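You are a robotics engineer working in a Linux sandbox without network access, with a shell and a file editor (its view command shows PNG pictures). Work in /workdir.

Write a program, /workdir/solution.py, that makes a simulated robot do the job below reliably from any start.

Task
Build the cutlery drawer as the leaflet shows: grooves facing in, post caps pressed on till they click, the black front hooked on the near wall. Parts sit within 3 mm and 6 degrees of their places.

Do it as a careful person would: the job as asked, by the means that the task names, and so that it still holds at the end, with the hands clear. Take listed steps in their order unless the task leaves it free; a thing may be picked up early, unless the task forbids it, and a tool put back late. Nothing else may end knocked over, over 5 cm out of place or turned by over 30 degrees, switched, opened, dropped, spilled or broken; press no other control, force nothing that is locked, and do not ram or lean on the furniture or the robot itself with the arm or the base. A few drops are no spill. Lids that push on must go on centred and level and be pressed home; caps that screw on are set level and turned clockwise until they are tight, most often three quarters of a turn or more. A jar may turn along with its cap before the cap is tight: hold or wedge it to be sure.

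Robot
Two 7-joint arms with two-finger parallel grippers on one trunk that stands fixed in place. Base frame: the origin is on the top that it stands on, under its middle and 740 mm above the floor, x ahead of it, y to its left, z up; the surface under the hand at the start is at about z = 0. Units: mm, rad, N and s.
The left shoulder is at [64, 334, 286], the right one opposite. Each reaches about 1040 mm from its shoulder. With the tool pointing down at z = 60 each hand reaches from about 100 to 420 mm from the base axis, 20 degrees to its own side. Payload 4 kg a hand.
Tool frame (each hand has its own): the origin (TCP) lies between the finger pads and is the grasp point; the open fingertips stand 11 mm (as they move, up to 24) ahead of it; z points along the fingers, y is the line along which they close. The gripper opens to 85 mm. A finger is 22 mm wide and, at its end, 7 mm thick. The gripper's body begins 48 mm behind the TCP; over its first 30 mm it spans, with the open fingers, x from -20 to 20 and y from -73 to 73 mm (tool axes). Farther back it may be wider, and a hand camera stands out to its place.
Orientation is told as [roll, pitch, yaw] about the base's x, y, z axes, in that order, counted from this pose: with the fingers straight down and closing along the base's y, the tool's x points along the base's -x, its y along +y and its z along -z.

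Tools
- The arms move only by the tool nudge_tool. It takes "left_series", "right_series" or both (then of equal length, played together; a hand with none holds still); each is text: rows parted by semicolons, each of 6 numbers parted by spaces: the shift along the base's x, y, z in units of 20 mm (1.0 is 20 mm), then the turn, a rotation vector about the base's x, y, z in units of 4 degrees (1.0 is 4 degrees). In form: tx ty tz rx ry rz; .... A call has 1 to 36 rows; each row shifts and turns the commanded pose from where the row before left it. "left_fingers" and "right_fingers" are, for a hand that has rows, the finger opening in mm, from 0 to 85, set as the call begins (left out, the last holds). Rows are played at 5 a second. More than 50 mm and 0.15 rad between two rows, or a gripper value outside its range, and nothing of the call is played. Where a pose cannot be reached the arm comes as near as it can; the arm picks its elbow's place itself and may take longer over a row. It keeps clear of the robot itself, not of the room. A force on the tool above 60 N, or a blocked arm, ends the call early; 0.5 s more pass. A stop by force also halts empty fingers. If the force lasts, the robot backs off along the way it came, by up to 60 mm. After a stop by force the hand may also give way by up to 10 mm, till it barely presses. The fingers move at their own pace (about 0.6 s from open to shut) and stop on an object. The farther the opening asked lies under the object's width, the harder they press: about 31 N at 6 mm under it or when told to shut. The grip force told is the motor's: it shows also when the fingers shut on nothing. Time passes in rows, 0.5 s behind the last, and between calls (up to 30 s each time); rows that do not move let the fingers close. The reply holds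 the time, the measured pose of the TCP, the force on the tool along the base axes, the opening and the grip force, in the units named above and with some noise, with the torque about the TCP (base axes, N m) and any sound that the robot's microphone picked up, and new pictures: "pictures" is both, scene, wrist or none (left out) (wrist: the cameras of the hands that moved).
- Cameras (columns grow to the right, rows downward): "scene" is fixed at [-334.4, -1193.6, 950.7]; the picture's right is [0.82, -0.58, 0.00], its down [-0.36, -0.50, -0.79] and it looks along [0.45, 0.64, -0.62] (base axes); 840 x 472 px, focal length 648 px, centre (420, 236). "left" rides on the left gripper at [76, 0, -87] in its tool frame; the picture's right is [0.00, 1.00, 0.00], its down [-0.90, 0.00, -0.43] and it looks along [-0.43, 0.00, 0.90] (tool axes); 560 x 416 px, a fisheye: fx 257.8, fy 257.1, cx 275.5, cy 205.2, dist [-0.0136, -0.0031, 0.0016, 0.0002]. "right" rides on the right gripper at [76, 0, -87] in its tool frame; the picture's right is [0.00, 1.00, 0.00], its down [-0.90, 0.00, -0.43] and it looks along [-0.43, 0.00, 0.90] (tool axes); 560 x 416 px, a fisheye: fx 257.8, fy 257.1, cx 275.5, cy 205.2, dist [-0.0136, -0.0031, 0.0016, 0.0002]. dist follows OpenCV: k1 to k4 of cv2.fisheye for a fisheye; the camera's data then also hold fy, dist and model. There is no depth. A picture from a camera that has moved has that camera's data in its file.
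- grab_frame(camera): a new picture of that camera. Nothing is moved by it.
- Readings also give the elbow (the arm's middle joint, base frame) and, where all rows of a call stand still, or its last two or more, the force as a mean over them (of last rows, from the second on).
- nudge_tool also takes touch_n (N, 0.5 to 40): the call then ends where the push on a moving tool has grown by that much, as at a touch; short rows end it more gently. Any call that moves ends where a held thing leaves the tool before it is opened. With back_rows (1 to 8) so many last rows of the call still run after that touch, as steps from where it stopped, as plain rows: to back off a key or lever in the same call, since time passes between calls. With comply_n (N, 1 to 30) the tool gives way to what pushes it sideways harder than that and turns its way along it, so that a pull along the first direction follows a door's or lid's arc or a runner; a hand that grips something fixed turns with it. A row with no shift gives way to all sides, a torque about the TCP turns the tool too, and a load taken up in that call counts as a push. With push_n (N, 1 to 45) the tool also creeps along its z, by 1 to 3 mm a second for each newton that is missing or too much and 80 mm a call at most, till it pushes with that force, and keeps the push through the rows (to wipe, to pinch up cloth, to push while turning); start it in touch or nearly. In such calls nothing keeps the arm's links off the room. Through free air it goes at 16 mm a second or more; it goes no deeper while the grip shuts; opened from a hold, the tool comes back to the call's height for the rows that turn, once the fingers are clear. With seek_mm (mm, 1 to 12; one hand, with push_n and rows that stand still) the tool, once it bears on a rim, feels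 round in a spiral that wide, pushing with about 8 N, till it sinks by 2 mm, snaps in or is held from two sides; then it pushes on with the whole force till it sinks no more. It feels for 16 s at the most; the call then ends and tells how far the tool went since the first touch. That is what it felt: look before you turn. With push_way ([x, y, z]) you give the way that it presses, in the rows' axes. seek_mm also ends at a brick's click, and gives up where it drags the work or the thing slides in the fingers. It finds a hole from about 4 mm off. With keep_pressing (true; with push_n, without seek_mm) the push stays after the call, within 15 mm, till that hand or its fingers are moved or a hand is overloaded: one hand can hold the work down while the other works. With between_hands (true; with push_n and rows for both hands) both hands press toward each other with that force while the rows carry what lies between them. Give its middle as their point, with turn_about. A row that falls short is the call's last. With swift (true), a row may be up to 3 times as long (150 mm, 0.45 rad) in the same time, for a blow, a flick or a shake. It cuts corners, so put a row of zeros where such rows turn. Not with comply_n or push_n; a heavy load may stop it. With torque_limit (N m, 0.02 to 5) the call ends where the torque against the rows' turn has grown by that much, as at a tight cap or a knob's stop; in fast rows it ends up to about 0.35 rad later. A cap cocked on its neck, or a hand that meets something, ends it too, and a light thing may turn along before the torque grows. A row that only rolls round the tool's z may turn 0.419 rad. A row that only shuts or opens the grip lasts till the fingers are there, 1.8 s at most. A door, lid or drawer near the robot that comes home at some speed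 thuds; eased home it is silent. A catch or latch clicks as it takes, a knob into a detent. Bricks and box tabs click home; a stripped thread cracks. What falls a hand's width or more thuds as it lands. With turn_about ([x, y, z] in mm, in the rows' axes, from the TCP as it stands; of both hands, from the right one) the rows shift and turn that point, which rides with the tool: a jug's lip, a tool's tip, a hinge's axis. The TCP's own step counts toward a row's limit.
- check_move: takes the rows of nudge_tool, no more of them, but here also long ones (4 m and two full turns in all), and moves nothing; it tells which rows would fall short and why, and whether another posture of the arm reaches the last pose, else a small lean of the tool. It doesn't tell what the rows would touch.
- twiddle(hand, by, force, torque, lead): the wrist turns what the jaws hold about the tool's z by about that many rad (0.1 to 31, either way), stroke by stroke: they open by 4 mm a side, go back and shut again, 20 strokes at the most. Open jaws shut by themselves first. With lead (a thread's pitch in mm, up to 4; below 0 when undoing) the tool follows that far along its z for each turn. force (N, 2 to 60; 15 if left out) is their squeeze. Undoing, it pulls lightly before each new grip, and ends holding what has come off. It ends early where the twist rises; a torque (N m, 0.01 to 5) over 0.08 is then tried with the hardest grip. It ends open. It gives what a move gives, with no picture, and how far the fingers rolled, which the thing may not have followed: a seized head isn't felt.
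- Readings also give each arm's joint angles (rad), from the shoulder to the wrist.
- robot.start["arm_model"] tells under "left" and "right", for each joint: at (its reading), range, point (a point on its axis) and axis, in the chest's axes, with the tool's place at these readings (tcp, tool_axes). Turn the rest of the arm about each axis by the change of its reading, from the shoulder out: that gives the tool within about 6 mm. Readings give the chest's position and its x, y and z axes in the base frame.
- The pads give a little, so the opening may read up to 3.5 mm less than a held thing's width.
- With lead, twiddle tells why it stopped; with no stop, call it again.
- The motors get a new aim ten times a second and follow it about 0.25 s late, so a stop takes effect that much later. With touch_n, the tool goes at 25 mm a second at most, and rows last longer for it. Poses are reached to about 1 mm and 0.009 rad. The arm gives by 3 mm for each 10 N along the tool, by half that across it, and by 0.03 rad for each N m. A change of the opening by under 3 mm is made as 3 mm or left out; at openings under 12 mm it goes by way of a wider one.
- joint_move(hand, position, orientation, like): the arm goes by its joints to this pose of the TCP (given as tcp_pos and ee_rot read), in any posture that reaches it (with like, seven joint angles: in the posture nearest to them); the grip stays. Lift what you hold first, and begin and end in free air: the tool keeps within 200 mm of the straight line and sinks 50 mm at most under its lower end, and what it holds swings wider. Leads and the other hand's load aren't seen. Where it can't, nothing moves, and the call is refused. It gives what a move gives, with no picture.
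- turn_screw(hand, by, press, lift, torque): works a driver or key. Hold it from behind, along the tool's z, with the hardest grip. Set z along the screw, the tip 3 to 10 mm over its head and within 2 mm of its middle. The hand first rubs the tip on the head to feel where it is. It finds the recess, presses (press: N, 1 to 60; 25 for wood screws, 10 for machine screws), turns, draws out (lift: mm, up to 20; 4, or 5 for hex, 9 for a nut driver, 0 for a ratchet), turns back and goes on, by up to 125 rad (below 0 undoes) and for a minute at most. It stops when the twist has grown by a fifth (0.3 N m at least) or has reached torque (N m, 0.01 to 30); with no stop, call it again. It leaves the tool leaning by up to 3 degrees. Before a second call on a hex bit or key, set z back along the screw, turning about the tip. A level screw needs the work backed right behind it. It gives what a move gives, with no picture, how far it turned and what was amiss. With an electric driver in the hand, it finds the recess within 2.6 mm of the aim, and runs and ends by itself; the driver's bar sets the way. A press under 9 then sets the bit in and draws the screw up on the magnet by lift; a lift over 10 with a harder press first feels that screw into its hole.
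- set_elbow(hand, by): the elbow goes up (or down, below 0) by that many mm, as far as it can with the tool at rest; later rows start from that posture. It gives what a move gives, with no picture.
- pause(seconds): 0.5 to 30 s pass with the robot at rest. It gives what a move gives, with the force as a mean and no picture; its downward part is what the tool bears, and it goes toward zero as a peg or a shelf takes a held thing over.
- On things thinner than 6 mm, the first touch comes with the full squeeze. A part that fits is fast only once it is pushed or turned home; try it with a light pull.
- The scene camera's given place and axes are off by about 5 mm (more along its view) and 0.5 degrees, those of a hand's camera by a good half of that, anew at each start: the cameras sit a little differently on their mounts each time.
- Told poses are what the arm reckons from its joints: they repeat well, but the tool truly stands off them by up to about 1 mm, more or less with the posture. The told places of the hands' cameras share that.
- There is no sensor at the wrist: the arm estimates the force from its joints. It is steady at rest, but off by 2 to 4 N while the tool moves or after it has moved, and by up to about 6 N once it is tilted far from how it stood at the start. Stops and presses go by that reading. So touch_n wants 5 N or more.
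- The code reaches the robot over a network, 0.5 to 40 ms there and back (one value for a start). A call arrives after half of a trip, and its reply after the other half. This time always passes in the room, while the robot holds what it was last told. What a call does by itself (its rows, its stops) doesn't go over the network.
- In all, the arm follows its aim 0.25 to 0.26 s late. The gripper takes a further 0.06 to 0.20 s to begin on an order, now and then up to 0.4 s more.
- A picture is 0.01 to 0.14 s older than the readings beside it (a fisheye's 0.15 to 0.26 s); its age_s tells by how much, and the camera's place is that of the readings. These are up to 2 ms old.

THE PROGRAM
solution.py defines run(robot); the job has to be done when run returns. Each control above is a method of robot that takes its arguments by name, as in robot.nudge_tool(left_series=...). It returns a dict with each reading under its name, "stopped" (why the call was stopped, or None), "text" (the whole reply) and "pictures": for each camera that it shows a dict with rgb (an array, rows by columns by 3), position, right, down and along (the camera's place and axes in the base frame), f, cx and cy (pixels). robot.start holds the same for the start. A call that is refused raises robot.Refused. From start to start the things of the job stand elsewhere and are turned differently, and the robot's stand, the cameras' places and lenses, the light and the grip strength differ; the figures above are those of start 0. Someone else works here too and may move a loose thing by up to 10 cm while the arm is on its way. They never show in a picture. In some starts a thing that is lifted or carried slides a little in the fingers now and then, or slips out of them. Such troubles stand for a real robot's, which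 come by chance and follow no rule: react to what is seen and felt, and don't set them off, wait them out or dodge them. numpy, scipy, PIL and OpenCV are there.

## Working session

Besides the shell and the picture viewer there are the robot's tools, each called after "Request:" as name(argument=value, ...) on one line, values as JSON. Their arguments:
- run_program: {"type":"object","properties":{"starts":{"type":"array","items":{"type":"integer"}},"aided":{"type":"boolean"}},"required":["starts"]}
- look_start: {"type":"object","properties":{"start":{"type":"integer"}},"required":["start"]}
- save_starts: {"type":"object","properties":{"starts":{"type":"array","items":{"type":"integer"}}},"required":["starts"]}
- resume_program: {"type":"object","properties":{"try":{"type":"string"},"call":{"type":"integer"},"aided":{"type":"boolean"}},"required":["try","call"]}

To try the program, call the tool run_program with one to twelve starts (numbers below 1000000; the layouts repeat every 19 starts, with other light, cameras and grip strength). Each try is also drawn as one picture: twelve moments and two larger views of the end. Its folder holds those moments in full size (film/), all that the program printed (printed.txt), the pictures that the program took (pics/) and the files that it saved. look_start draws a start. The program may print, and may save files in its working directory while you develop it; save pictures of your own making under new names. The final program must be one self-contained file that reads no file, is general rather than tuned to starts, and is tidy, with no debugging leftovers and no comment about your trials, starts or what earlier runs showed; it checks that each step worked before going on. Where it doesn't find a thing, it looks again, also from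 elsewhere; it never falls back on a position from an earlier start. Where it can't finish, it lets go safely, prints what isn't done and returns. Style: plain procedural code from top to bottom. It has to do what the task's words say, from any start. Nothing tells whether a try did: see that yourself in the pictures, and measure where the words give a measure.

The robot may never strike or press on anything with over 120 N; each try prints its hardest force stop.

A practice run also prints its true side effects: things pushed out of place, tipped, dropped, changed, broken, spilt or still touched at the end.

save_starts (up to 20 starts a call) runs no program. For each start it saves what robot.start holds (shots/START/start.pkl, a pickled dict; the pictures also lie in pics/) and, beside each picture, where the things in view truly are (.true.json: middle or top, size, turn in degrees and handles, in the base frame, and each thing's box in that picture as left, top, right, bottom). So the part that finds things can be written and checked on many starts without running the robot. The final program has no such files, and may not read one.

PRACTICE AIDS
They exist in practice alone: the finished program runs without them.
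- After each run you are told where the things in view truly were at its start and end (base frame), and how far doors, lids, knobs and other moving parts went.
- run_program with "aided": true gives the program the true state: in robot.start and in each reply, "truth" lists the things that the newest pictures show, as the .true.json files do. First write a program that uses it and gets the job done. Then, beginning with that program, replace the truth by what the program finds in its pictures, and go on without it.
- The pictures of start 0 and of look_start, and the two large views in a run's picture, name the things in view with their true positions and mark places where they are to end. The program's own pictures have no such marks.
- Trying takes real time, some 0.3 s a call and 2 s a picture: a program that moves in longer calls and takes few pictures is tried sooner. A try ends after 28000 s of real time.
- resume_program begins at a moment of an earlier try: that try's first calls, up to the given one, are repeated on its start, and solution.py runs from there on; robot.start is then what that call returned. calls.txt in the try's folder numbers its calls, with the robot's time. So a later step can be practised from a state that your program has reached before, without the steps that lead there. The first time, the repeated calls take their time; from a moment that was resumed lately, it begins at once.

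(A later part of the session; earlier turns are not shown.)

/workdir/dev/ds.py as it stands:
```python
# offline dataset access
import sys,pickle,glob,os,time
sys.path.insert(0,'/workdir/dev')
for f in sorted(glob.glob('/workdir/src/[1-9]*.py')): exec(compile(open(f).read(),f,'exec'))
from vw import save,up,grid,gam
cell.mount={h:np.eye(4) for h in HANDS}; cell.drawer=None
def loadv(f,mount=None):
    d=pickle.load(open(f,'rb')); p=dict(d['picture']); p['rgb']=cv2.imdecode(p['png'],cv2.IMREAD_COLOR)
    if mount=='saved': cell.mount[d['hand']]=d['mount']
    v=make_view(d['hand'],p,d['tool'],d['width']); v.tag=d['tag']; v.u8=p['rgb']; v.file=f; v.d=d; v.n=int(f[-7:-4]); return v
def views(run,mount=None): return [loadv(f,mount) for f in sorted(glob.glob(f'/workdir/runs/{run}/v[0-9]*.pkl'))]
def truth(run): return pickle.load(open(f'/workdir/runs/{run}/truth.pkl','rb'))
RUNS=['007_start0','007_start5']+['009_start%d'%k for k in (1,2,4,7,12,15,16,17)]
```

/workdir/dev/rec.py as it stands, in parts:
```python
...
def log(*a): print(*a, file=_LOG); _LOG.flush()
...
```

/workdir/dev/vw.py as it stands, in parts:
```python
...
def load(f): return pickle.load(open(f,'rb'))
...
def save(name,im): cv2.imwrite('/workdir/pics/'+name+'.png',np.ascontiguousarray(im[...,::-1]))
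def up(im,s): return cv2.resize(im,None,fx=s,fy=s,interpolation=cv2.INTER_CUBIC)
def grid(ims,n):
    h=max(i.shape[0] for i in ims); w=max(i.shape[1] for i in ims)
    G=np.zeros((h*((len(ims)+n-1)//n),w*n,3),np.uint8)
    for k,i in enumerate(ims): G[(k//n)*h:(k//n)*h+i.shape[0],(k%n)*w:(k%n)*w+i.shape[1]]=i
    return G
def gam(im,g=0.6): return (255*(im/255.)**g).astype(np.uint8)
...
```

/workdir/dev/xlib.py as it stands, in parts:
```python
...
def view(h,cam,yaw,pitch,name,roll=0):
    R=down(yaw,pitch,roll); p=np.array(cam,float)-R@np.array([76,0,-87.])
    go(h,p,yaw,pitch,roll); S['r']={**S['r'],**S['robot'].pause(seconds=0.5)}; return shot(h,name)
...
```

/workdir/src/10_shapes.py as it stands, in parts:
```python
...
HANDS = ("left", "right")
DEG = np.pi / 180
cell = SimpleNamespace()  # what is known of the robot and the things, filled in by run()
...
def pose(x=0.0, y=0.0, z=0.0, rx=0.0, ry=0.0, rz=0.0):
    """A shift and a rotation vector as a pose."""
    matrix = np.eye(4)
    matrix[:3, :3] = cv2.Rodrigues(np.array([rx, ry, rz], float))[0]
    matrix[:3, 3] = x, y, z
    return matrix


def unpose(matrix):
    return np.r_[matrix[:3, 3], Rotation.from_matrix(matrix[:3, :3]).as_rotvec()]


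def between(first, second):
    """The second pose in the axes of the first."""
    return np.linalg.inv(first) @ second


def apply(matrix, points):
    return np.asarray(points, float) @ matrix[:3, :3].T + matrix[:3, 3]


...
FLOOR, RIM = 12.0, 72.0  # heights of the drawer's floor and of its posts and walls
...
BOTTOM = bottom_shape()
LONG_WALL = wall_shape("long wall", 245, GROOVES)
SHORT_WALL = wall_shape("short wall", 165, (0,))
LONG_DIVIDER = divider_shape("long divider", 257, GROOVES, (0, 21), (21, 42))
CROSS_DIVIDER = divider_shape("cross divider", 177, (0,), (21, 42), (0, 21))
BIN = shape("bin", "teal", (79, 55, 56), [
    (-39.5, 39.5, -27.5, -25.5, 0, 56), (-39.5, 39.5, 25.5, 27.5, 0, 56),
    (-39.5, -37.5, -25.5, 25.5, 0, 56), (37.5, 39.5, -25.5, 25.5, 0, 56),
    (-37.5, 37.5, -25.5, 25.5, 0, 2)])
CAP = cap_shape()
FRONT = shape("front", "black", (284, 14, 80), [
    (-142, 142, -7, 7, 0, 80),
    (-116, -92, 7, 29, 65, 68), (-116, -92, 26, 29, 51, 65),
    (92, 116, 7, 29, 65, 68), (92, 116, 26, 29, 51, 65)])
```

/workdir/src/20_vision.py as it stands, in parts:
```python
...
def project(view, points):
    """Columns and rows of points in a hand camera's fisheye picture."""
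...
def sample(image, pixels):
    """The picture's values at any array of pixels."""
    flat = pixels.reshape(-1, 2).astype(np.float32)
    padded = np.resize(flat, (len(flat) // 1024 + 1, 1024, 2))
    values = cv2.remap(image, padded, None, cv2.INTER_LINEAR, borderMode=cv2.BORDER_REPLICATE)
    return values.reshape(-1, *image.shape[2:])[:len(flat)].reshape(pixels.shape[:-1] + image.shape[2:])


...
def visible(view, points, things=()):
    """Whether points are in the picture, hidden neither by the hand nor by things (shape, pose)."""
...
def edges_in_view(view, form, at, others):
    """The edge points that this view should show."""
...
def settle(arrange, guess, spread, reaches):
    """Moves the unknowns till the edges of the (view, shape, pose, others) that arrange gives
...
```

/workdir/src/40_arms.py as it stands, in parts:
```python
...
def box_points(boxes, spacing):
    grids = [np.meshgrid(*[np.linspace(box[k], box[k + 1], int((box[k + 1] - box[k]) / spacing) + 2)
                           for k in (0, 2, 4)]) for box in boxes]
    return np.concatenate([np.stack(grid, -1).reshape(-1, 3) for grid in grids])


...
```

View /workdir/pics/a.png

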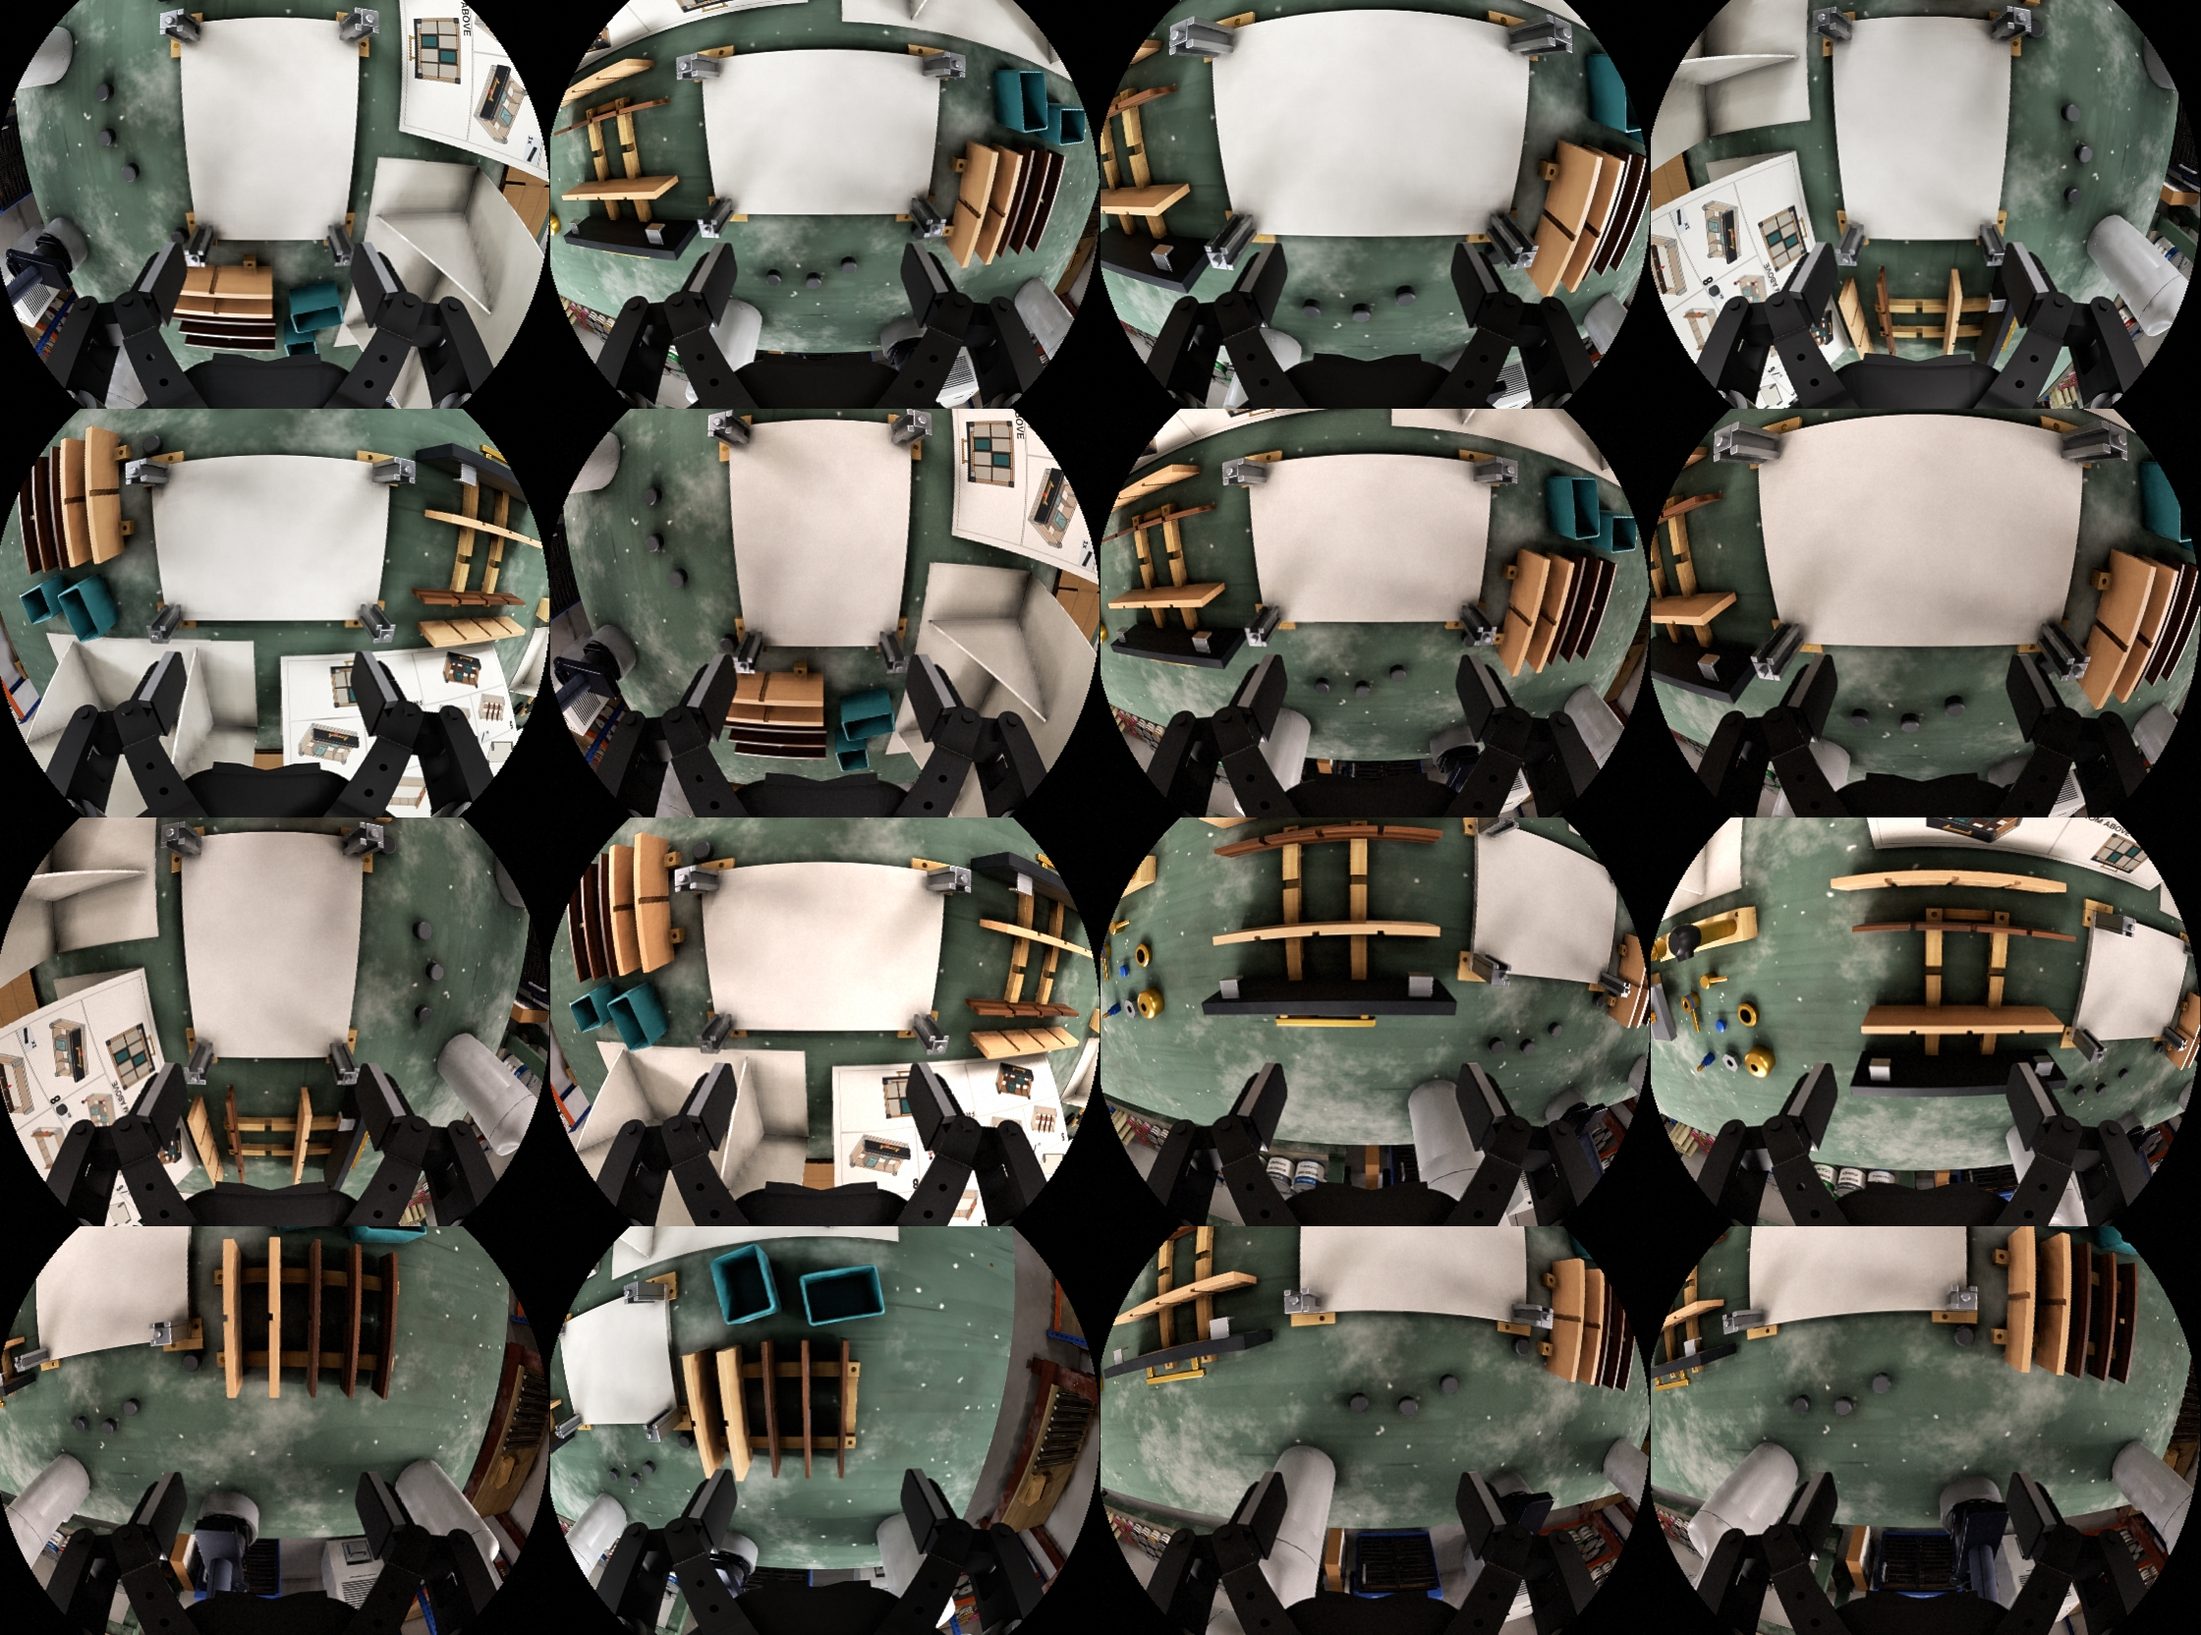

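```bash
cd /workdir && cat > /tmp/s30.py <<'E'
def plan_view(view, image, origin, counts, step):
    """The image as seen from above, on the level plane around the origin; rows run along its x."""
    x, y = np.meshgrid(*[(np.arange(n) - (n - 1) / 2) * step for n in counts], indexing="ij")
    points = apply(origin, np.stack([x, y, 0 * x], -1))
    shown = visible(view, points.reshape(-1, 3)).reshape(counts)
    return sample(image, project(view, points)), shown, points


def box_mean(image, rows, columns):
    return cv2.blur(image, (int(round(columns)) | 1, int(round(rows)) | 1))


def spot_drawer(view):
    """The best score and pose of a white plate of the right size with darker bench all round it."""
    white = view.rgb.min(2) / np.percentile(view.rgb.min(2), 97)
    best = (-1.0, None)
    for yaw in np.arange(-30, 31, 3) * DEG:
        origin = pose(view.tool[0, 3], view.tool[1, 3], FLOOR, rz=yaw)
        plan, shown, points = plan_view(view, white, origin, (150, 220), 4.0)
        plan = np.where(shown, np.minimum(plan, 0.8), 0.4).astype(np.float32)
        sides = []
        for axis, half, strip in ((0, 25, box_mean(plan, 3, 50)), (1, 35, box_mean(plan, 30, 3))):
            sides += [np.roll(strip, side * (half - 1), axis) - np.roll(strip, side * (half + 2), axis) for side in (-1, 1)]
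        score = np.min(sides, 0) + np.mean(sides, 0)
        at = np.unravel_index(score.argmax(), score.shape)
        if score[at] > best[0]:
            best = score[at], pose(*points[at][:2], rz=yaw)
    return best
E
cat > /tmp/a.py <<'E'
exec(open('/workdir/dev/ds.py').read()); exec(open('/tmp/s30.py').read())
import copy
out={}
for r in RUNS:
    V=views(r); D=truth(r)['D']; t0=time.time()
    S=[spot_drawer(v) for v in V[:2]]
    s,at=max(S,key=lambda c:c[0])
    print(r,[round(float(s[0]),2) for s in S],np.round(unpose(between(D,at))[[0,1,5]]/(1,1,DEG),1),round(time.time()-t0,1))
    for h in HANDS:
        W=[v for v in V if v.hand==h and v.tag=='cal']
        def arrange(p):
            m=pose(*p[:6]); d=at@pose(p[6],p[7],p[9],rz=p[8])
            for v in W: v.camera=v.told@m
            return [(v,BOTTOM,d,()) for v in W]
        t0=time.time()
        p,e,f=settle(arrange,np.zeros(10),[3,3,3,.007,.007,.007,10,10,.05,1],(8,5,3,2,1.5))
        d=at@pose(p[6],p[7],p[9],rz=p[8])
        print('   ',h,len(W),np.round(p[:3],1),np.round(p[3:6]/DEG,2),'D err',np.round(unpose(between(D,d))[[0,1,2,5]]/(1,1,1,DEG),2),len(f),round(f.mean(),2),round(time.time()-t0,1))
        out[r,h]=pose(*p[:6])
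pickle.dump(out,open('/workdir/dev/mounts.pkl','wb'))
E
python /tmp/a.py
```

```text
007_start0 [0.24, 0.88] [0.9 4.1 0. ] 1.1
    left 7 [-2.3  0.7  0.2] [-0.19  0.23 -0.46] D err [ 0.02 -0.8   0.03  0.43] 4173 0.76 0.2
    right 5 [ 2.9 -2.7  4.6] [-0.44  0.38 -0.29] D err [ 0.75 -0.14  0.62 -0.01] 2983 0.84 0.1
007_start5 [1.0, 0.23] [-3.1 -0.2  0. ] 1.0
    left 6 [-0.6 -1.2  0.1] [ 0.05  0.31 -0.2 ] D err [-0.32 -0.67  0.    0.06] 3659 0.82 0.2
    right 7 [ 0.2 -3.2  1. ] [-0.29 -0.18 -0.16] D err [-0.93 -0.61  0.27  0.34] 4362 0.88 0.2
009_start1 [1.0, 0.38] [4.4 2.5 0. ] 1.0
    left 5 [-1.2  0.6  4.1] [-0.15  0.15 -0.15] D err [0.51 1.1  0.36 0.17] 3391 0.88 0.2
    right 5 [-1.2  1.8  0.1] [-0.2  -0.02  0.19] D err [-0.38  0.48 -0.12 -0.28] 3390 0.85 0.2
009_start2 [0.29, 0.92] [-1.4  3.7  0. ] 1.0
    left 5 [ 1.2  0.8 -2.9] [-0.35 -0.09 -0.21] D err [-0.39  0.27 -0.35  0.31] 3352 0.87 0.2
    right 4 [ 1.9 -2.1 -1.4] [-0.15  0.27 -0.36] D err [-0.45 -1.06 -0.    0.45] 2789 0.83 0.1
009_start4 [0.96, 0.37] [3.7 0.6 0. ] 1.0
    left 5 [0.  0.7 5.7] [-0.38  0.09 -0.07] D err [-0.54 -0.12  0.51  0.31] 3353 0.86 0.2
    right 5 [ 0.2 -2.5  0.5] [-0.33  0.06  0.03] D err [-0.56 -0.71  0.15 -0.4 ] 3455 0.83 0.2
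009_start7 [0.24, 0.87] [5.3 3.5 0. ] 1.0
    left 5 [ 3.9 -1.1  4.2] [ 0.07 -0.15  0.11] D err [ 0.5  -0.84  0.6  -0.16] 3395 0.89 0.2
    right 4 [-0.5  1.1 -4.7] [-0.4   0.02  0.4 ] D err [ 0.17  0.04 -0.5  -0.33] 2755 0.87 0.1
009_start12 [1.1, 0.42] [-1.5  1.8  0. ] 1.0
    left 5 [-0.1 -0.9 -4.9] [-0.06 -0.18  0.57] D err [ 0.44 -0.39 -0.47 -0.7 ] 3462 0.85 0.2
    right 5 [-1.1 -1.6 -1.2] [-0.32  0.21 -0.16] D err [-0.13  0.48 -0.07  0.24] 3466 0.85 0.2
009_start15 [0.22, 0.9] [1.9 4.9 0. ] 1.0
    left 5 [2.4 0.6 5. ] [-0.35 -0.27 -0.16] D err [ 0.19  0.02  0.47 -0.03] 3319 0.81 0.2
    right 4 [ 2.1 -3.   1.8] [-0.56 -0.21  0.51] D err [-0.76  0.    0.31 -0.6 ] 2779 0.83 0.1
009_start16 [0.96, 0.35] [ 0.1 -1.2  0. ] 1.0
    left 5 [ 0.7 -1.6  2.8] [-0.25 -0.14 -0.09] D err [0.32 0.51 0.35 0.12] 3457 0.89 0.2
    right 5 [ 1.4 -0.8  0.5] [ 0.27  0.2  -0.45] D err [-0.43 -0.5   0.06  0.62] 3451 0.88 0.2
009_start17 [1.12, 0.37] [3.5 1.7 0. ] 1.1
    left 5 [ 0.1  0.7 -3. ] [-0.18 -0.16 -0.17] D err [ 1.27  0.9  -0.21  0.18] 3453 0.85 0.2
    right 5 [ 2.9 -0.2  2.7] [-0.52  0.18 -0.4 ] D err [ 0.74 -0.57  0.3   0.42] 3394 0.78 0.2
```

```bash
cd /workdir && sed -i "s/W=\[v for v in V if v.hand==h and v.tag=='cal'\]/W=[v for v in V if v.hand==h and np.linalg.norm(v.tool[:2,3]-D[:2,3])<600]/" /tmp/a.py && python /tmp/a.py
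```

```text
007_start0 [0.24, 0.88] [0.9 4.1 0. ] 1.1
    left 10 [-1.7  0.7  0.2] [-0.18 -0.05  0.03] D err [ 0.03 -0.79 -0.   -0.14] 5622 0.79 0.3
    right 10 [ 3.5 -2.3  4.7] [-0.34  0.27 -0.35] D err [ 0.71 -0.26  0.58  0.02] 4652 0.83 0.2
007_start5 [1.0, 0.23] [-3.1 -0.2  0. ] 1.1
    left 13 [-0.8 -1.1  0.1] [ 0.06  0.33 -0.08] D err [-0.3  -0.65 -0.11 -0.04] 6489 0.83 0.3
    right 9 [-0.5 -3.1  1.1] [-0.27 -0.12  0.12] D err [-0.95 -0.56  0.25  0.12] 5123 0.88 0.3
009_start1 [1.0, 0.38] [4.4 2.5 0. ] 1.1
    left 11 [-1.9  1.5  4.1] [0.   0.22 0.02] D err [0.51 1.09 0.25 0.03] 5571 0.89 0.3
    right 8 [-1.9  1.1 -0.1] [-0.35  0.25 -0.24] D err [-0.32  0.5  -0.1   0.22] 4448 0.82 0.2
009_start2 [0.29, 0.92] [-1.4  3.7  0. ] 1.1
    left 8 [ 0.6  1.2 -2.7] [-0.26 -0.06  0.15] D err [-0.38  0.18 -0.39 -0.01] 4775 0.89 0.3
    right 9 [ 2.6 -1.5 -1.4] [-0.04  0.02  0.07] D err [-0.51 -1.07 -0.02 -0.04] 4519 0.82 0.3
009_start4 [0.96, 0.37] [3.7 0.6 0. ] 1.1
    left 11 [-0.3  1.   5.8] [-0.33  0.06  0.18] D err [-0.48 -0.12  0.39  0.03] 5509 0.87 0.3
    right 8 [ 0.4 -1.5  0.7] [-0.15  0.12 -0.35] D err [-0.58 -0.78  0.15 -0.03] 4538 0.84 0.3
009_start7 [0.24, 0.87] [5.3 3.5 0. ] 1.2
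    left 8 [ 3.2 -0.6  4.4] [ 0.16 -0.03  0.14] D err [ 0.54 -0.83  0.55 -0.15] 4817 0.9 0.3
    right 9 [-1.1  1.3 -4.7] [-0.38  0.23  0.09] D err [ 0.19  0.1  -0.51  0.03] 4452 0.88 0.3
009_start12 [1.1, 0.42] [-1.5  1.8  0. ] 1.2
    left 11 [-1.8  0.  -4.7] [ 0.09  0.3  -0.01] D err [ 0.48 -0.4  -0.49 -0.03] 5724 0.86 0.3
    right 8 [-0.5 -0.4 -1. ] [-0.07  0.1  -0.1 ] D err [-0.21  0.38 -0.11  0.15] 4522 0.85 0.2
009_start15 [0.22, 0.9] [1.9 4.9 0. ] 1.1
    left 8 [1.4 1.4 5.2] [-0.2  -0.12  0.01] D err [ 0.19  0.02  0.38 -0.14] 4715 0.81 0.3
    right 9 [ 1.  -2.8  1.8] [-0.49  0.21 -0.21] D err [-0.7   0.34  0.31  0.22] 4488 0.81 0.3
009_start16 [0.96, 0.35] [ 0.1 -1.2  0. ] 1.2
    left 11 [ 0.4 -1.7  2.7] [-0.29 -0.06 -0.12] D err [0.38 0.47 0.4  0.18] 5696 0.89 0.3
    right 8 [2.4 0.  0.7] [ 0.42 -0.17  0.17] D err [-0.46 -0.53  0.05 -0.09] 4549 0.86 0.3
009_start17 [1.12, 0.37] [3.5 1.7 0. ] 1.1
    left 11 [-1.   0.6 -3.1] [-0.24 -0.01 -0.02] D err [ 1.31  0.91 -0.23  0.13] 5691 0.86 0.3
    right 8 [3.8 0.2 2.7] [-0.44 -0.12 -0.01] D err [ 0.71 -0.66  0.28 -0.04] 4420 0.79 0.3
```

```bash
cd /workdir && cat > /tmp/b.py <<'E'
exec(open('/workdir/dev/ds.py').read())
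for r in RUNS:
    V=views(r); D=truth(r)['D']
    for h in HANDS:
        W=[v for v in V if v.hand==h and np.linalg.norm(v.tool[:2,3]-D[:2,3])<600]
        f0=W[0].focal.copy(); c0=W[0].centre.copy()
        def arrange(p):
            m=pose(*p[:6]); d=D@pose(p[6],p[7],p[9],rz=p[8])
            for v in W: v.camera=v.told@m; v.focal=f0*(1+p[10]); v.centre=c0+p[11:13]
            return [(v,BOTTOM,d,()) for v in W]
        p,e,f=settle(arrange,np.zeros(13),[3,3,3,.007,.007,.007,10,10,.05,1,.01,2,2],(8,5,3,2,1.5,1.5))
        print('   ',h,len(W),np.round(p[:3],1),np.round(p[3:6]/DEG,2),'D',np.round(p[6:8],1),round(p[9],1),'f%',round(p[10]*100,2),np.round(p[11:],2),round(f.mean(),2))
E
python /tmp/b.py
```

```text
    left 10 [-2.7  1.  -1. ] [-0.3  -0.38  0.04] D [ 0.  -0.8] -0.1 f% 0.49 [-2.29  0.83] 0.79
    right 10 [ 3.9 -2.2  4.4] [-0.28  0.63 -0.33] D [ 0.7 -0.2] 0.6 f% 0.11 [ 1.85 -0.14] 0.84
    left 13 [-0.4 -1.5  0.4] [ 0.33  0.05 -0.14] D [-0.4 -0.7] -0.0 f% -0.18 [-0.91 -1.51] 0.83
    right 9 [ 0.7 -2.8 -0.7] [-0.3  -0.18  0.12] D [-0.9 -0.6] 0.1 f% 0.67 [0.69 0.48] 0.88
    left 11 [-0.8  0.7  5.2] [ 0.22  0.34 -0.04] D [0.5 1.1] 0.5 f% -0.44 [ 1.28 -1.6 ] 0.9
    right 8 [-0.7  0.5  0.7] [ 0.07  0.35 -0.24] D [-0.3  0.5] 0.0 f% -0.31 [ 1.37 -2.32] 0.82
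    left 8 [ 0.3  1.4 -2.9] [-0.44 -0.07  0.2 ] D [-0.4  0.2] -0.4 f% 0.06 [-0.18  0.91] 0.9
    right 9 [ 2.9 -1.7 -0.6] [ 0.1  -0.01  0.09] D [-0.5 -1.1] 0.1 f% -0.33 [ 0.16 -0.87] 0.83
    left 11 [0.2 0.3 6.7] [-0.05  0.17  0.18] D [-0.5 -0.1] 0.5 f% -0.38 [ 0.85 -1.75] 0.87
    right 8 [ 0.4 -1.1  1. ] [-0.5   0.38 -0.44] D [-0.6 -0.8] 0.2 f% -0.09 [0.94 1.8 ] 0.84
    left 8 [3.2 0.  4.7] [-0.17  0.02  0.23] D [ 0.5 -0.8] 0.5 f% -0.12 [0.33 1.93] 0.9
    right 9 [-1.4  0.9 -3.9] [-0.11  0.32  0.18] D [0.2 0.1] -0.4 f% -0.31 [ 0.27 -1.49] 0.88
    left 11 [-1.5 -0.4 -4.5] [ 0.22  0.3  -0.04] D [ 0.5 -0.4] -0.4 f% -0.1 [ 0.24 -0.81] 0.86
    right 8 [-1.3 -0.2  0.3] [-0.1  -0.2  -0.13] D [-0.3  0.4] 0.0 f% -0.46 [-2.01  0.21] 0.85
    left 8 [1.3 2.  5.5] [-0.53 -0.11  0.14] D [ 0.2 -0. ] 0.4 f% -0.08 [0.13 1.91] 0.81
    right 9 [ 0.9 -2.5  0.5] [-0.55  0.23 -0.16] D [-0.7  0.4] 0.2 f% 0.5 [0.13 0.67] 0.81
    left 11 [ 0.6 -1.9  2.9] [-0.16  0.15 -0.1 ] D [0.4 0.5] 0.4 f% -0.06 [ 1.1  -0.75] 0.9
    right 8 [1.9 0.3 2.2] [ 0.   -0.28  0.03] D [-0.5 -0.5] 0.2 f% -0.54 [-1.01  1.99] 0.86
    left 11 [-0.1  0.1 -2.4] [-0.02  0.11 -0.04] D [1.3 0.9] -0.1 f% -0.28 [ 1.17 -1.31] 0.87
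    right 8 [3.8 0.4 2.8] [-0.55 -0.06 -0.06] D [ 0.7 -0.7] 0.3 f% -0.03 [0.16 0.61] 0.79
```

```bash
cd /workdir && cat >> dev/ds.py <<'E'
FORM={'long drawer wall':LONG_WALL,'short drawer wall':SHORT_WALL,'long divider':LONG_DIVIDER,'cross divider':CROSS_DIVIDER,'drawer bin':BIN,'post cap':CAP,'hook-on drawer front':FRONT}
def true_pose(t):
    f=FORM[t['name']]; c=t['centre']; z=t['foot_top_z'][0]; y=t['yaw']*DEG
    if f is BIN: return pose(c[0],c[1],z,rz=y+np.pi/2)
    if f is FRONT: return pose(c[0],c[1],z,rz=y)@pose(0,3.5)
    if f in (LONG_WALL,SHORT_WALL): return pose(c[0],c[1],z,rz=y+np.pi)
    return pose(c[0],c[1],z,rz=y)
def true_things(run):
    T=truth(run); out=[]
    for t in T['things']:
        if t['name'] in FORM:
            p=true_pose(t)
            if not any(f is FORM[t['name']] and np.linalg.norm(q[:3,3]-p[:3,3])<5 for f,q in out): out.append((FORM[t['name']],p))
    return T['D'],out
def calviews(run):
    M=pickle.load(open('/workdir/dev/mounts.pkl','rb'))
    for h in HANDS: cell.mount[h]=M[run,h]
    return views(run)
def draw(v,things,s=2,crop=None,g=0.7,others=None):
    im=gam(up(v.u8,s),g).copy()
    for f,at in things:
        e=edges_in_view(v,f,at,[o for o in (things if others is None else others) if o[1] is not at])
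        for u in project(v,apply(at,e[:,0])): cv2.circle(im,(int(round((u[0]+.5)*s-.5)),int(round((u[1]+.5)*s-.5))),0 if s<3 else 1,(255,0,255),-1)
    if crop: im=im[crop[1]*s:crop[3]*s,crop[0]*s:crop[2]*s]
    return im
E
cat > /tmp/b.py <<'E'
exec(open('/workdir/dev/ds.py').read())
rows={}
for r in RUNS:
    V=calviews(r); D,T=true_things(r); A=T+[(BOTTOM,D)]
    for h in HANDS:
        W=[v for v in V if v.hand==h]
        ws=[]
        for v in W:
            P=apply(D,box_points([(-70,70,-110,110,12.2,12.3)],10)); ok=visible(v,P,A)
            if ok.sum()>100: ws.append(np.median(sample(v.rgb,project(v,P[ok])),0))
        ws=np.array(ws); lw=np.log(ws/ws[:,1:2]); print(r,h,'white',np.round(np.median(lw,0),3),'sd',np.round(lw.std(0),3),'G',ws[:,1].min(),ws[:,1].max())
        w=np.median(ws,0)
        for v in W:
            img=v.rgb/w
            def add(k,P):
                ok=visible(v,P,A)&(np.linalg.norm(P[:,:2]-v.camera[:2,3],axis=1)<250)
                if ok.sum()>3: rows.setdefault(k,[]).append(sample(img,project(v,P[ok])))
            for f,at in T:
                L,Wd,H=f.size
                if f is BIN: P=box_points([(-38,38,26.4,26.6,H+.1,H+.2),(-38,38,-26.6,-26.4,H+.1,H+.2)],4)
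                elif f is CAP: P=box_points([(-6,6,-6,6,H+.1,H+.2)],3)
                else: P=box_points([(-L/2+5,L/2-5,-1,0,H+.1,H+.2)],4)
                add(f.name,apply(at,P))
            add('bench',apply(D,box_points([(-280,-135,-140,160,.1,.2)],6)))
for k,v in rows.items():
    c=np.concatenate(v)+0.02; l=np.log(c); q=[5,25,50,75,95]
    print('%-14s'%k,len(c),'R/G',np.round(np.percentile(l[:,0]-l[:,1],q),2),'B/G',np.round(np.percentile(l[:,2]-l[:,1],q),2),'G',np.round(np.percentile(c[:,1],q),2))
V=calviews(RUNS[8]); D,T=true_things(RUNS[8])
save('a',grid([draw(V[k],T+[(BOTTOM,D)],3,(60,0,500,260)) for k in (12,15)],1))
E
python /tmp/b.py
```

```text
007_start0 left white [ 0.041  0.    -0.054] sd [0.003 0.    0.007] G 180.0376 217.53955
007_start0 right white [ 0.067  0.    -0.074] sd [0.002 0.    0.003] G 168.05664 187.57422
007_start5 left white [ 0.042  0.    -0.076] sd [0.002 0.    0.005] G 191.85059 222.2461
007_start5 right white [ 0.023  0.    -0.062] sd [0.009 0.    0.006] G 227.9873 254.03906
009_start1 left white [ 0.064  0.    -0.082] sd [0.003 0.    0.007] G 171.14258 201.38281
009_start1 right white [ 0.057  0.    -0.068] sd [0.001 0.    0.003] G 191.0625 221.55957
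009_start2 left white [ 0.073  0.    -0.123] sd [0.004 0.    0.015] G 172.46875 212.65332
009_start2 right white [ 0.049  0.    -0.129] sd [0.003 0.    0.007] G 161.2959 180.74121
009_start4 left white [ 0.034  0.    -0.064] sd [0.003 0.    0.01 ] G 156.15186 198.30469
009_start4 right white [ 0.013  0.    -0.042] sd [0.001 0.    0.003] G 212.03125 244.82031
009_start7 left white [-0.033  0.    -0.015] sd [0.001 0.    0.004] G 194.08398 223.71338
009_start7 right white [ 0.04   0.    -0.046] sd [0.002 0.    0.003] G 204.4961 237.15039
009_start12 left white [ 0.068  0.    -0.11 ] sd [0.002 0.    0.006] G 164.06006 185.2793
009_start12 right white [ 0.068  0.    -0.083] sd [0.001 0.    0.001] G 164.48828 190.83643
009_start15 left white [ 0.059  0.    -0.068] sd [0.019 0.    0.011] G 214.0 254.24805
009_start15 right white [ 0.042  0.    -0.076] sd [0.002 0.    0.003] G 185.90625 215.03516
009_start16 left white [ 0.073  0.    -0.049] sd [0.002 0.    0.003] G 189.6084 235.33691
009_start16 right white [ 0.012  0.    -0.018] sd [0.001 0.    0.001] G 205.97314 228.93555
009_start17 left white [ 0.063  0.    -0.106] sd [0.002 0.    0.006] G 168.29443 196.375
009_start17 right white [ 0.028  0.    -0.083] sd [0.003 0.    0.004] G 184.87305 207.4541
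long wall      17534 R/G [0.1  0.14 0.16 0.18 0.2 ] B/G [-0.32 -0.3  -0.27 -0.25 -0.21] G [0.82 0.88 0.94 0.99 1.14]
long divider   8519 R/G [0.33 0.39 0.42 0.46 0.51] B/G [-0.5  -0.42 -0.37 -0.32 -0.24] G [0.19 0.31 0.37 0.42 0.47]
front          7455 R/G [-0.06 -0.04 -0.02 -0.01  0.02] B/G [0.02 0.04 0.06 0.08 0.11] G [0.18 0.21 0.25 0.3  0.47]
post cap       24228 R/G [-0.04 -0.02 -0.01  0.    0.02] B/G [-0.    0.02  0.04  0.06  0.08] G [0.29 0.36 0.4  0.45 0.54]
bench          167457 R/G [-0.22 -0.19 -0.17 -0.13 -0.06] B/G [-0.2  -0.17 -0.15 -0.12 -0.07] G [0.28 0.39 0.46 0.52 0.66]
short wall     18834 R/G [0.07 0.14 0.17 0.2  0.24] B/G [-0.33 -0.3  -0.26 -0.21 -0.08] G [0.73 0.82 0.87 0.94 1.07]
bin            10082 R/G [-0.76 -0.62 -0.54 -0.44 -0.3 ] B/G [-0.04  0.02  0.04  0.06  0.09] G [0.34 0.46 0.57 0.65 0.78]
cross divider  19964 R/G [0.25 0.35 0.4  0.44 0.49] B/G [-0.43 -0.35 -0.29 -0.23 -0.14] G [0.22 0.28 0.34 0.39 0.46]
```

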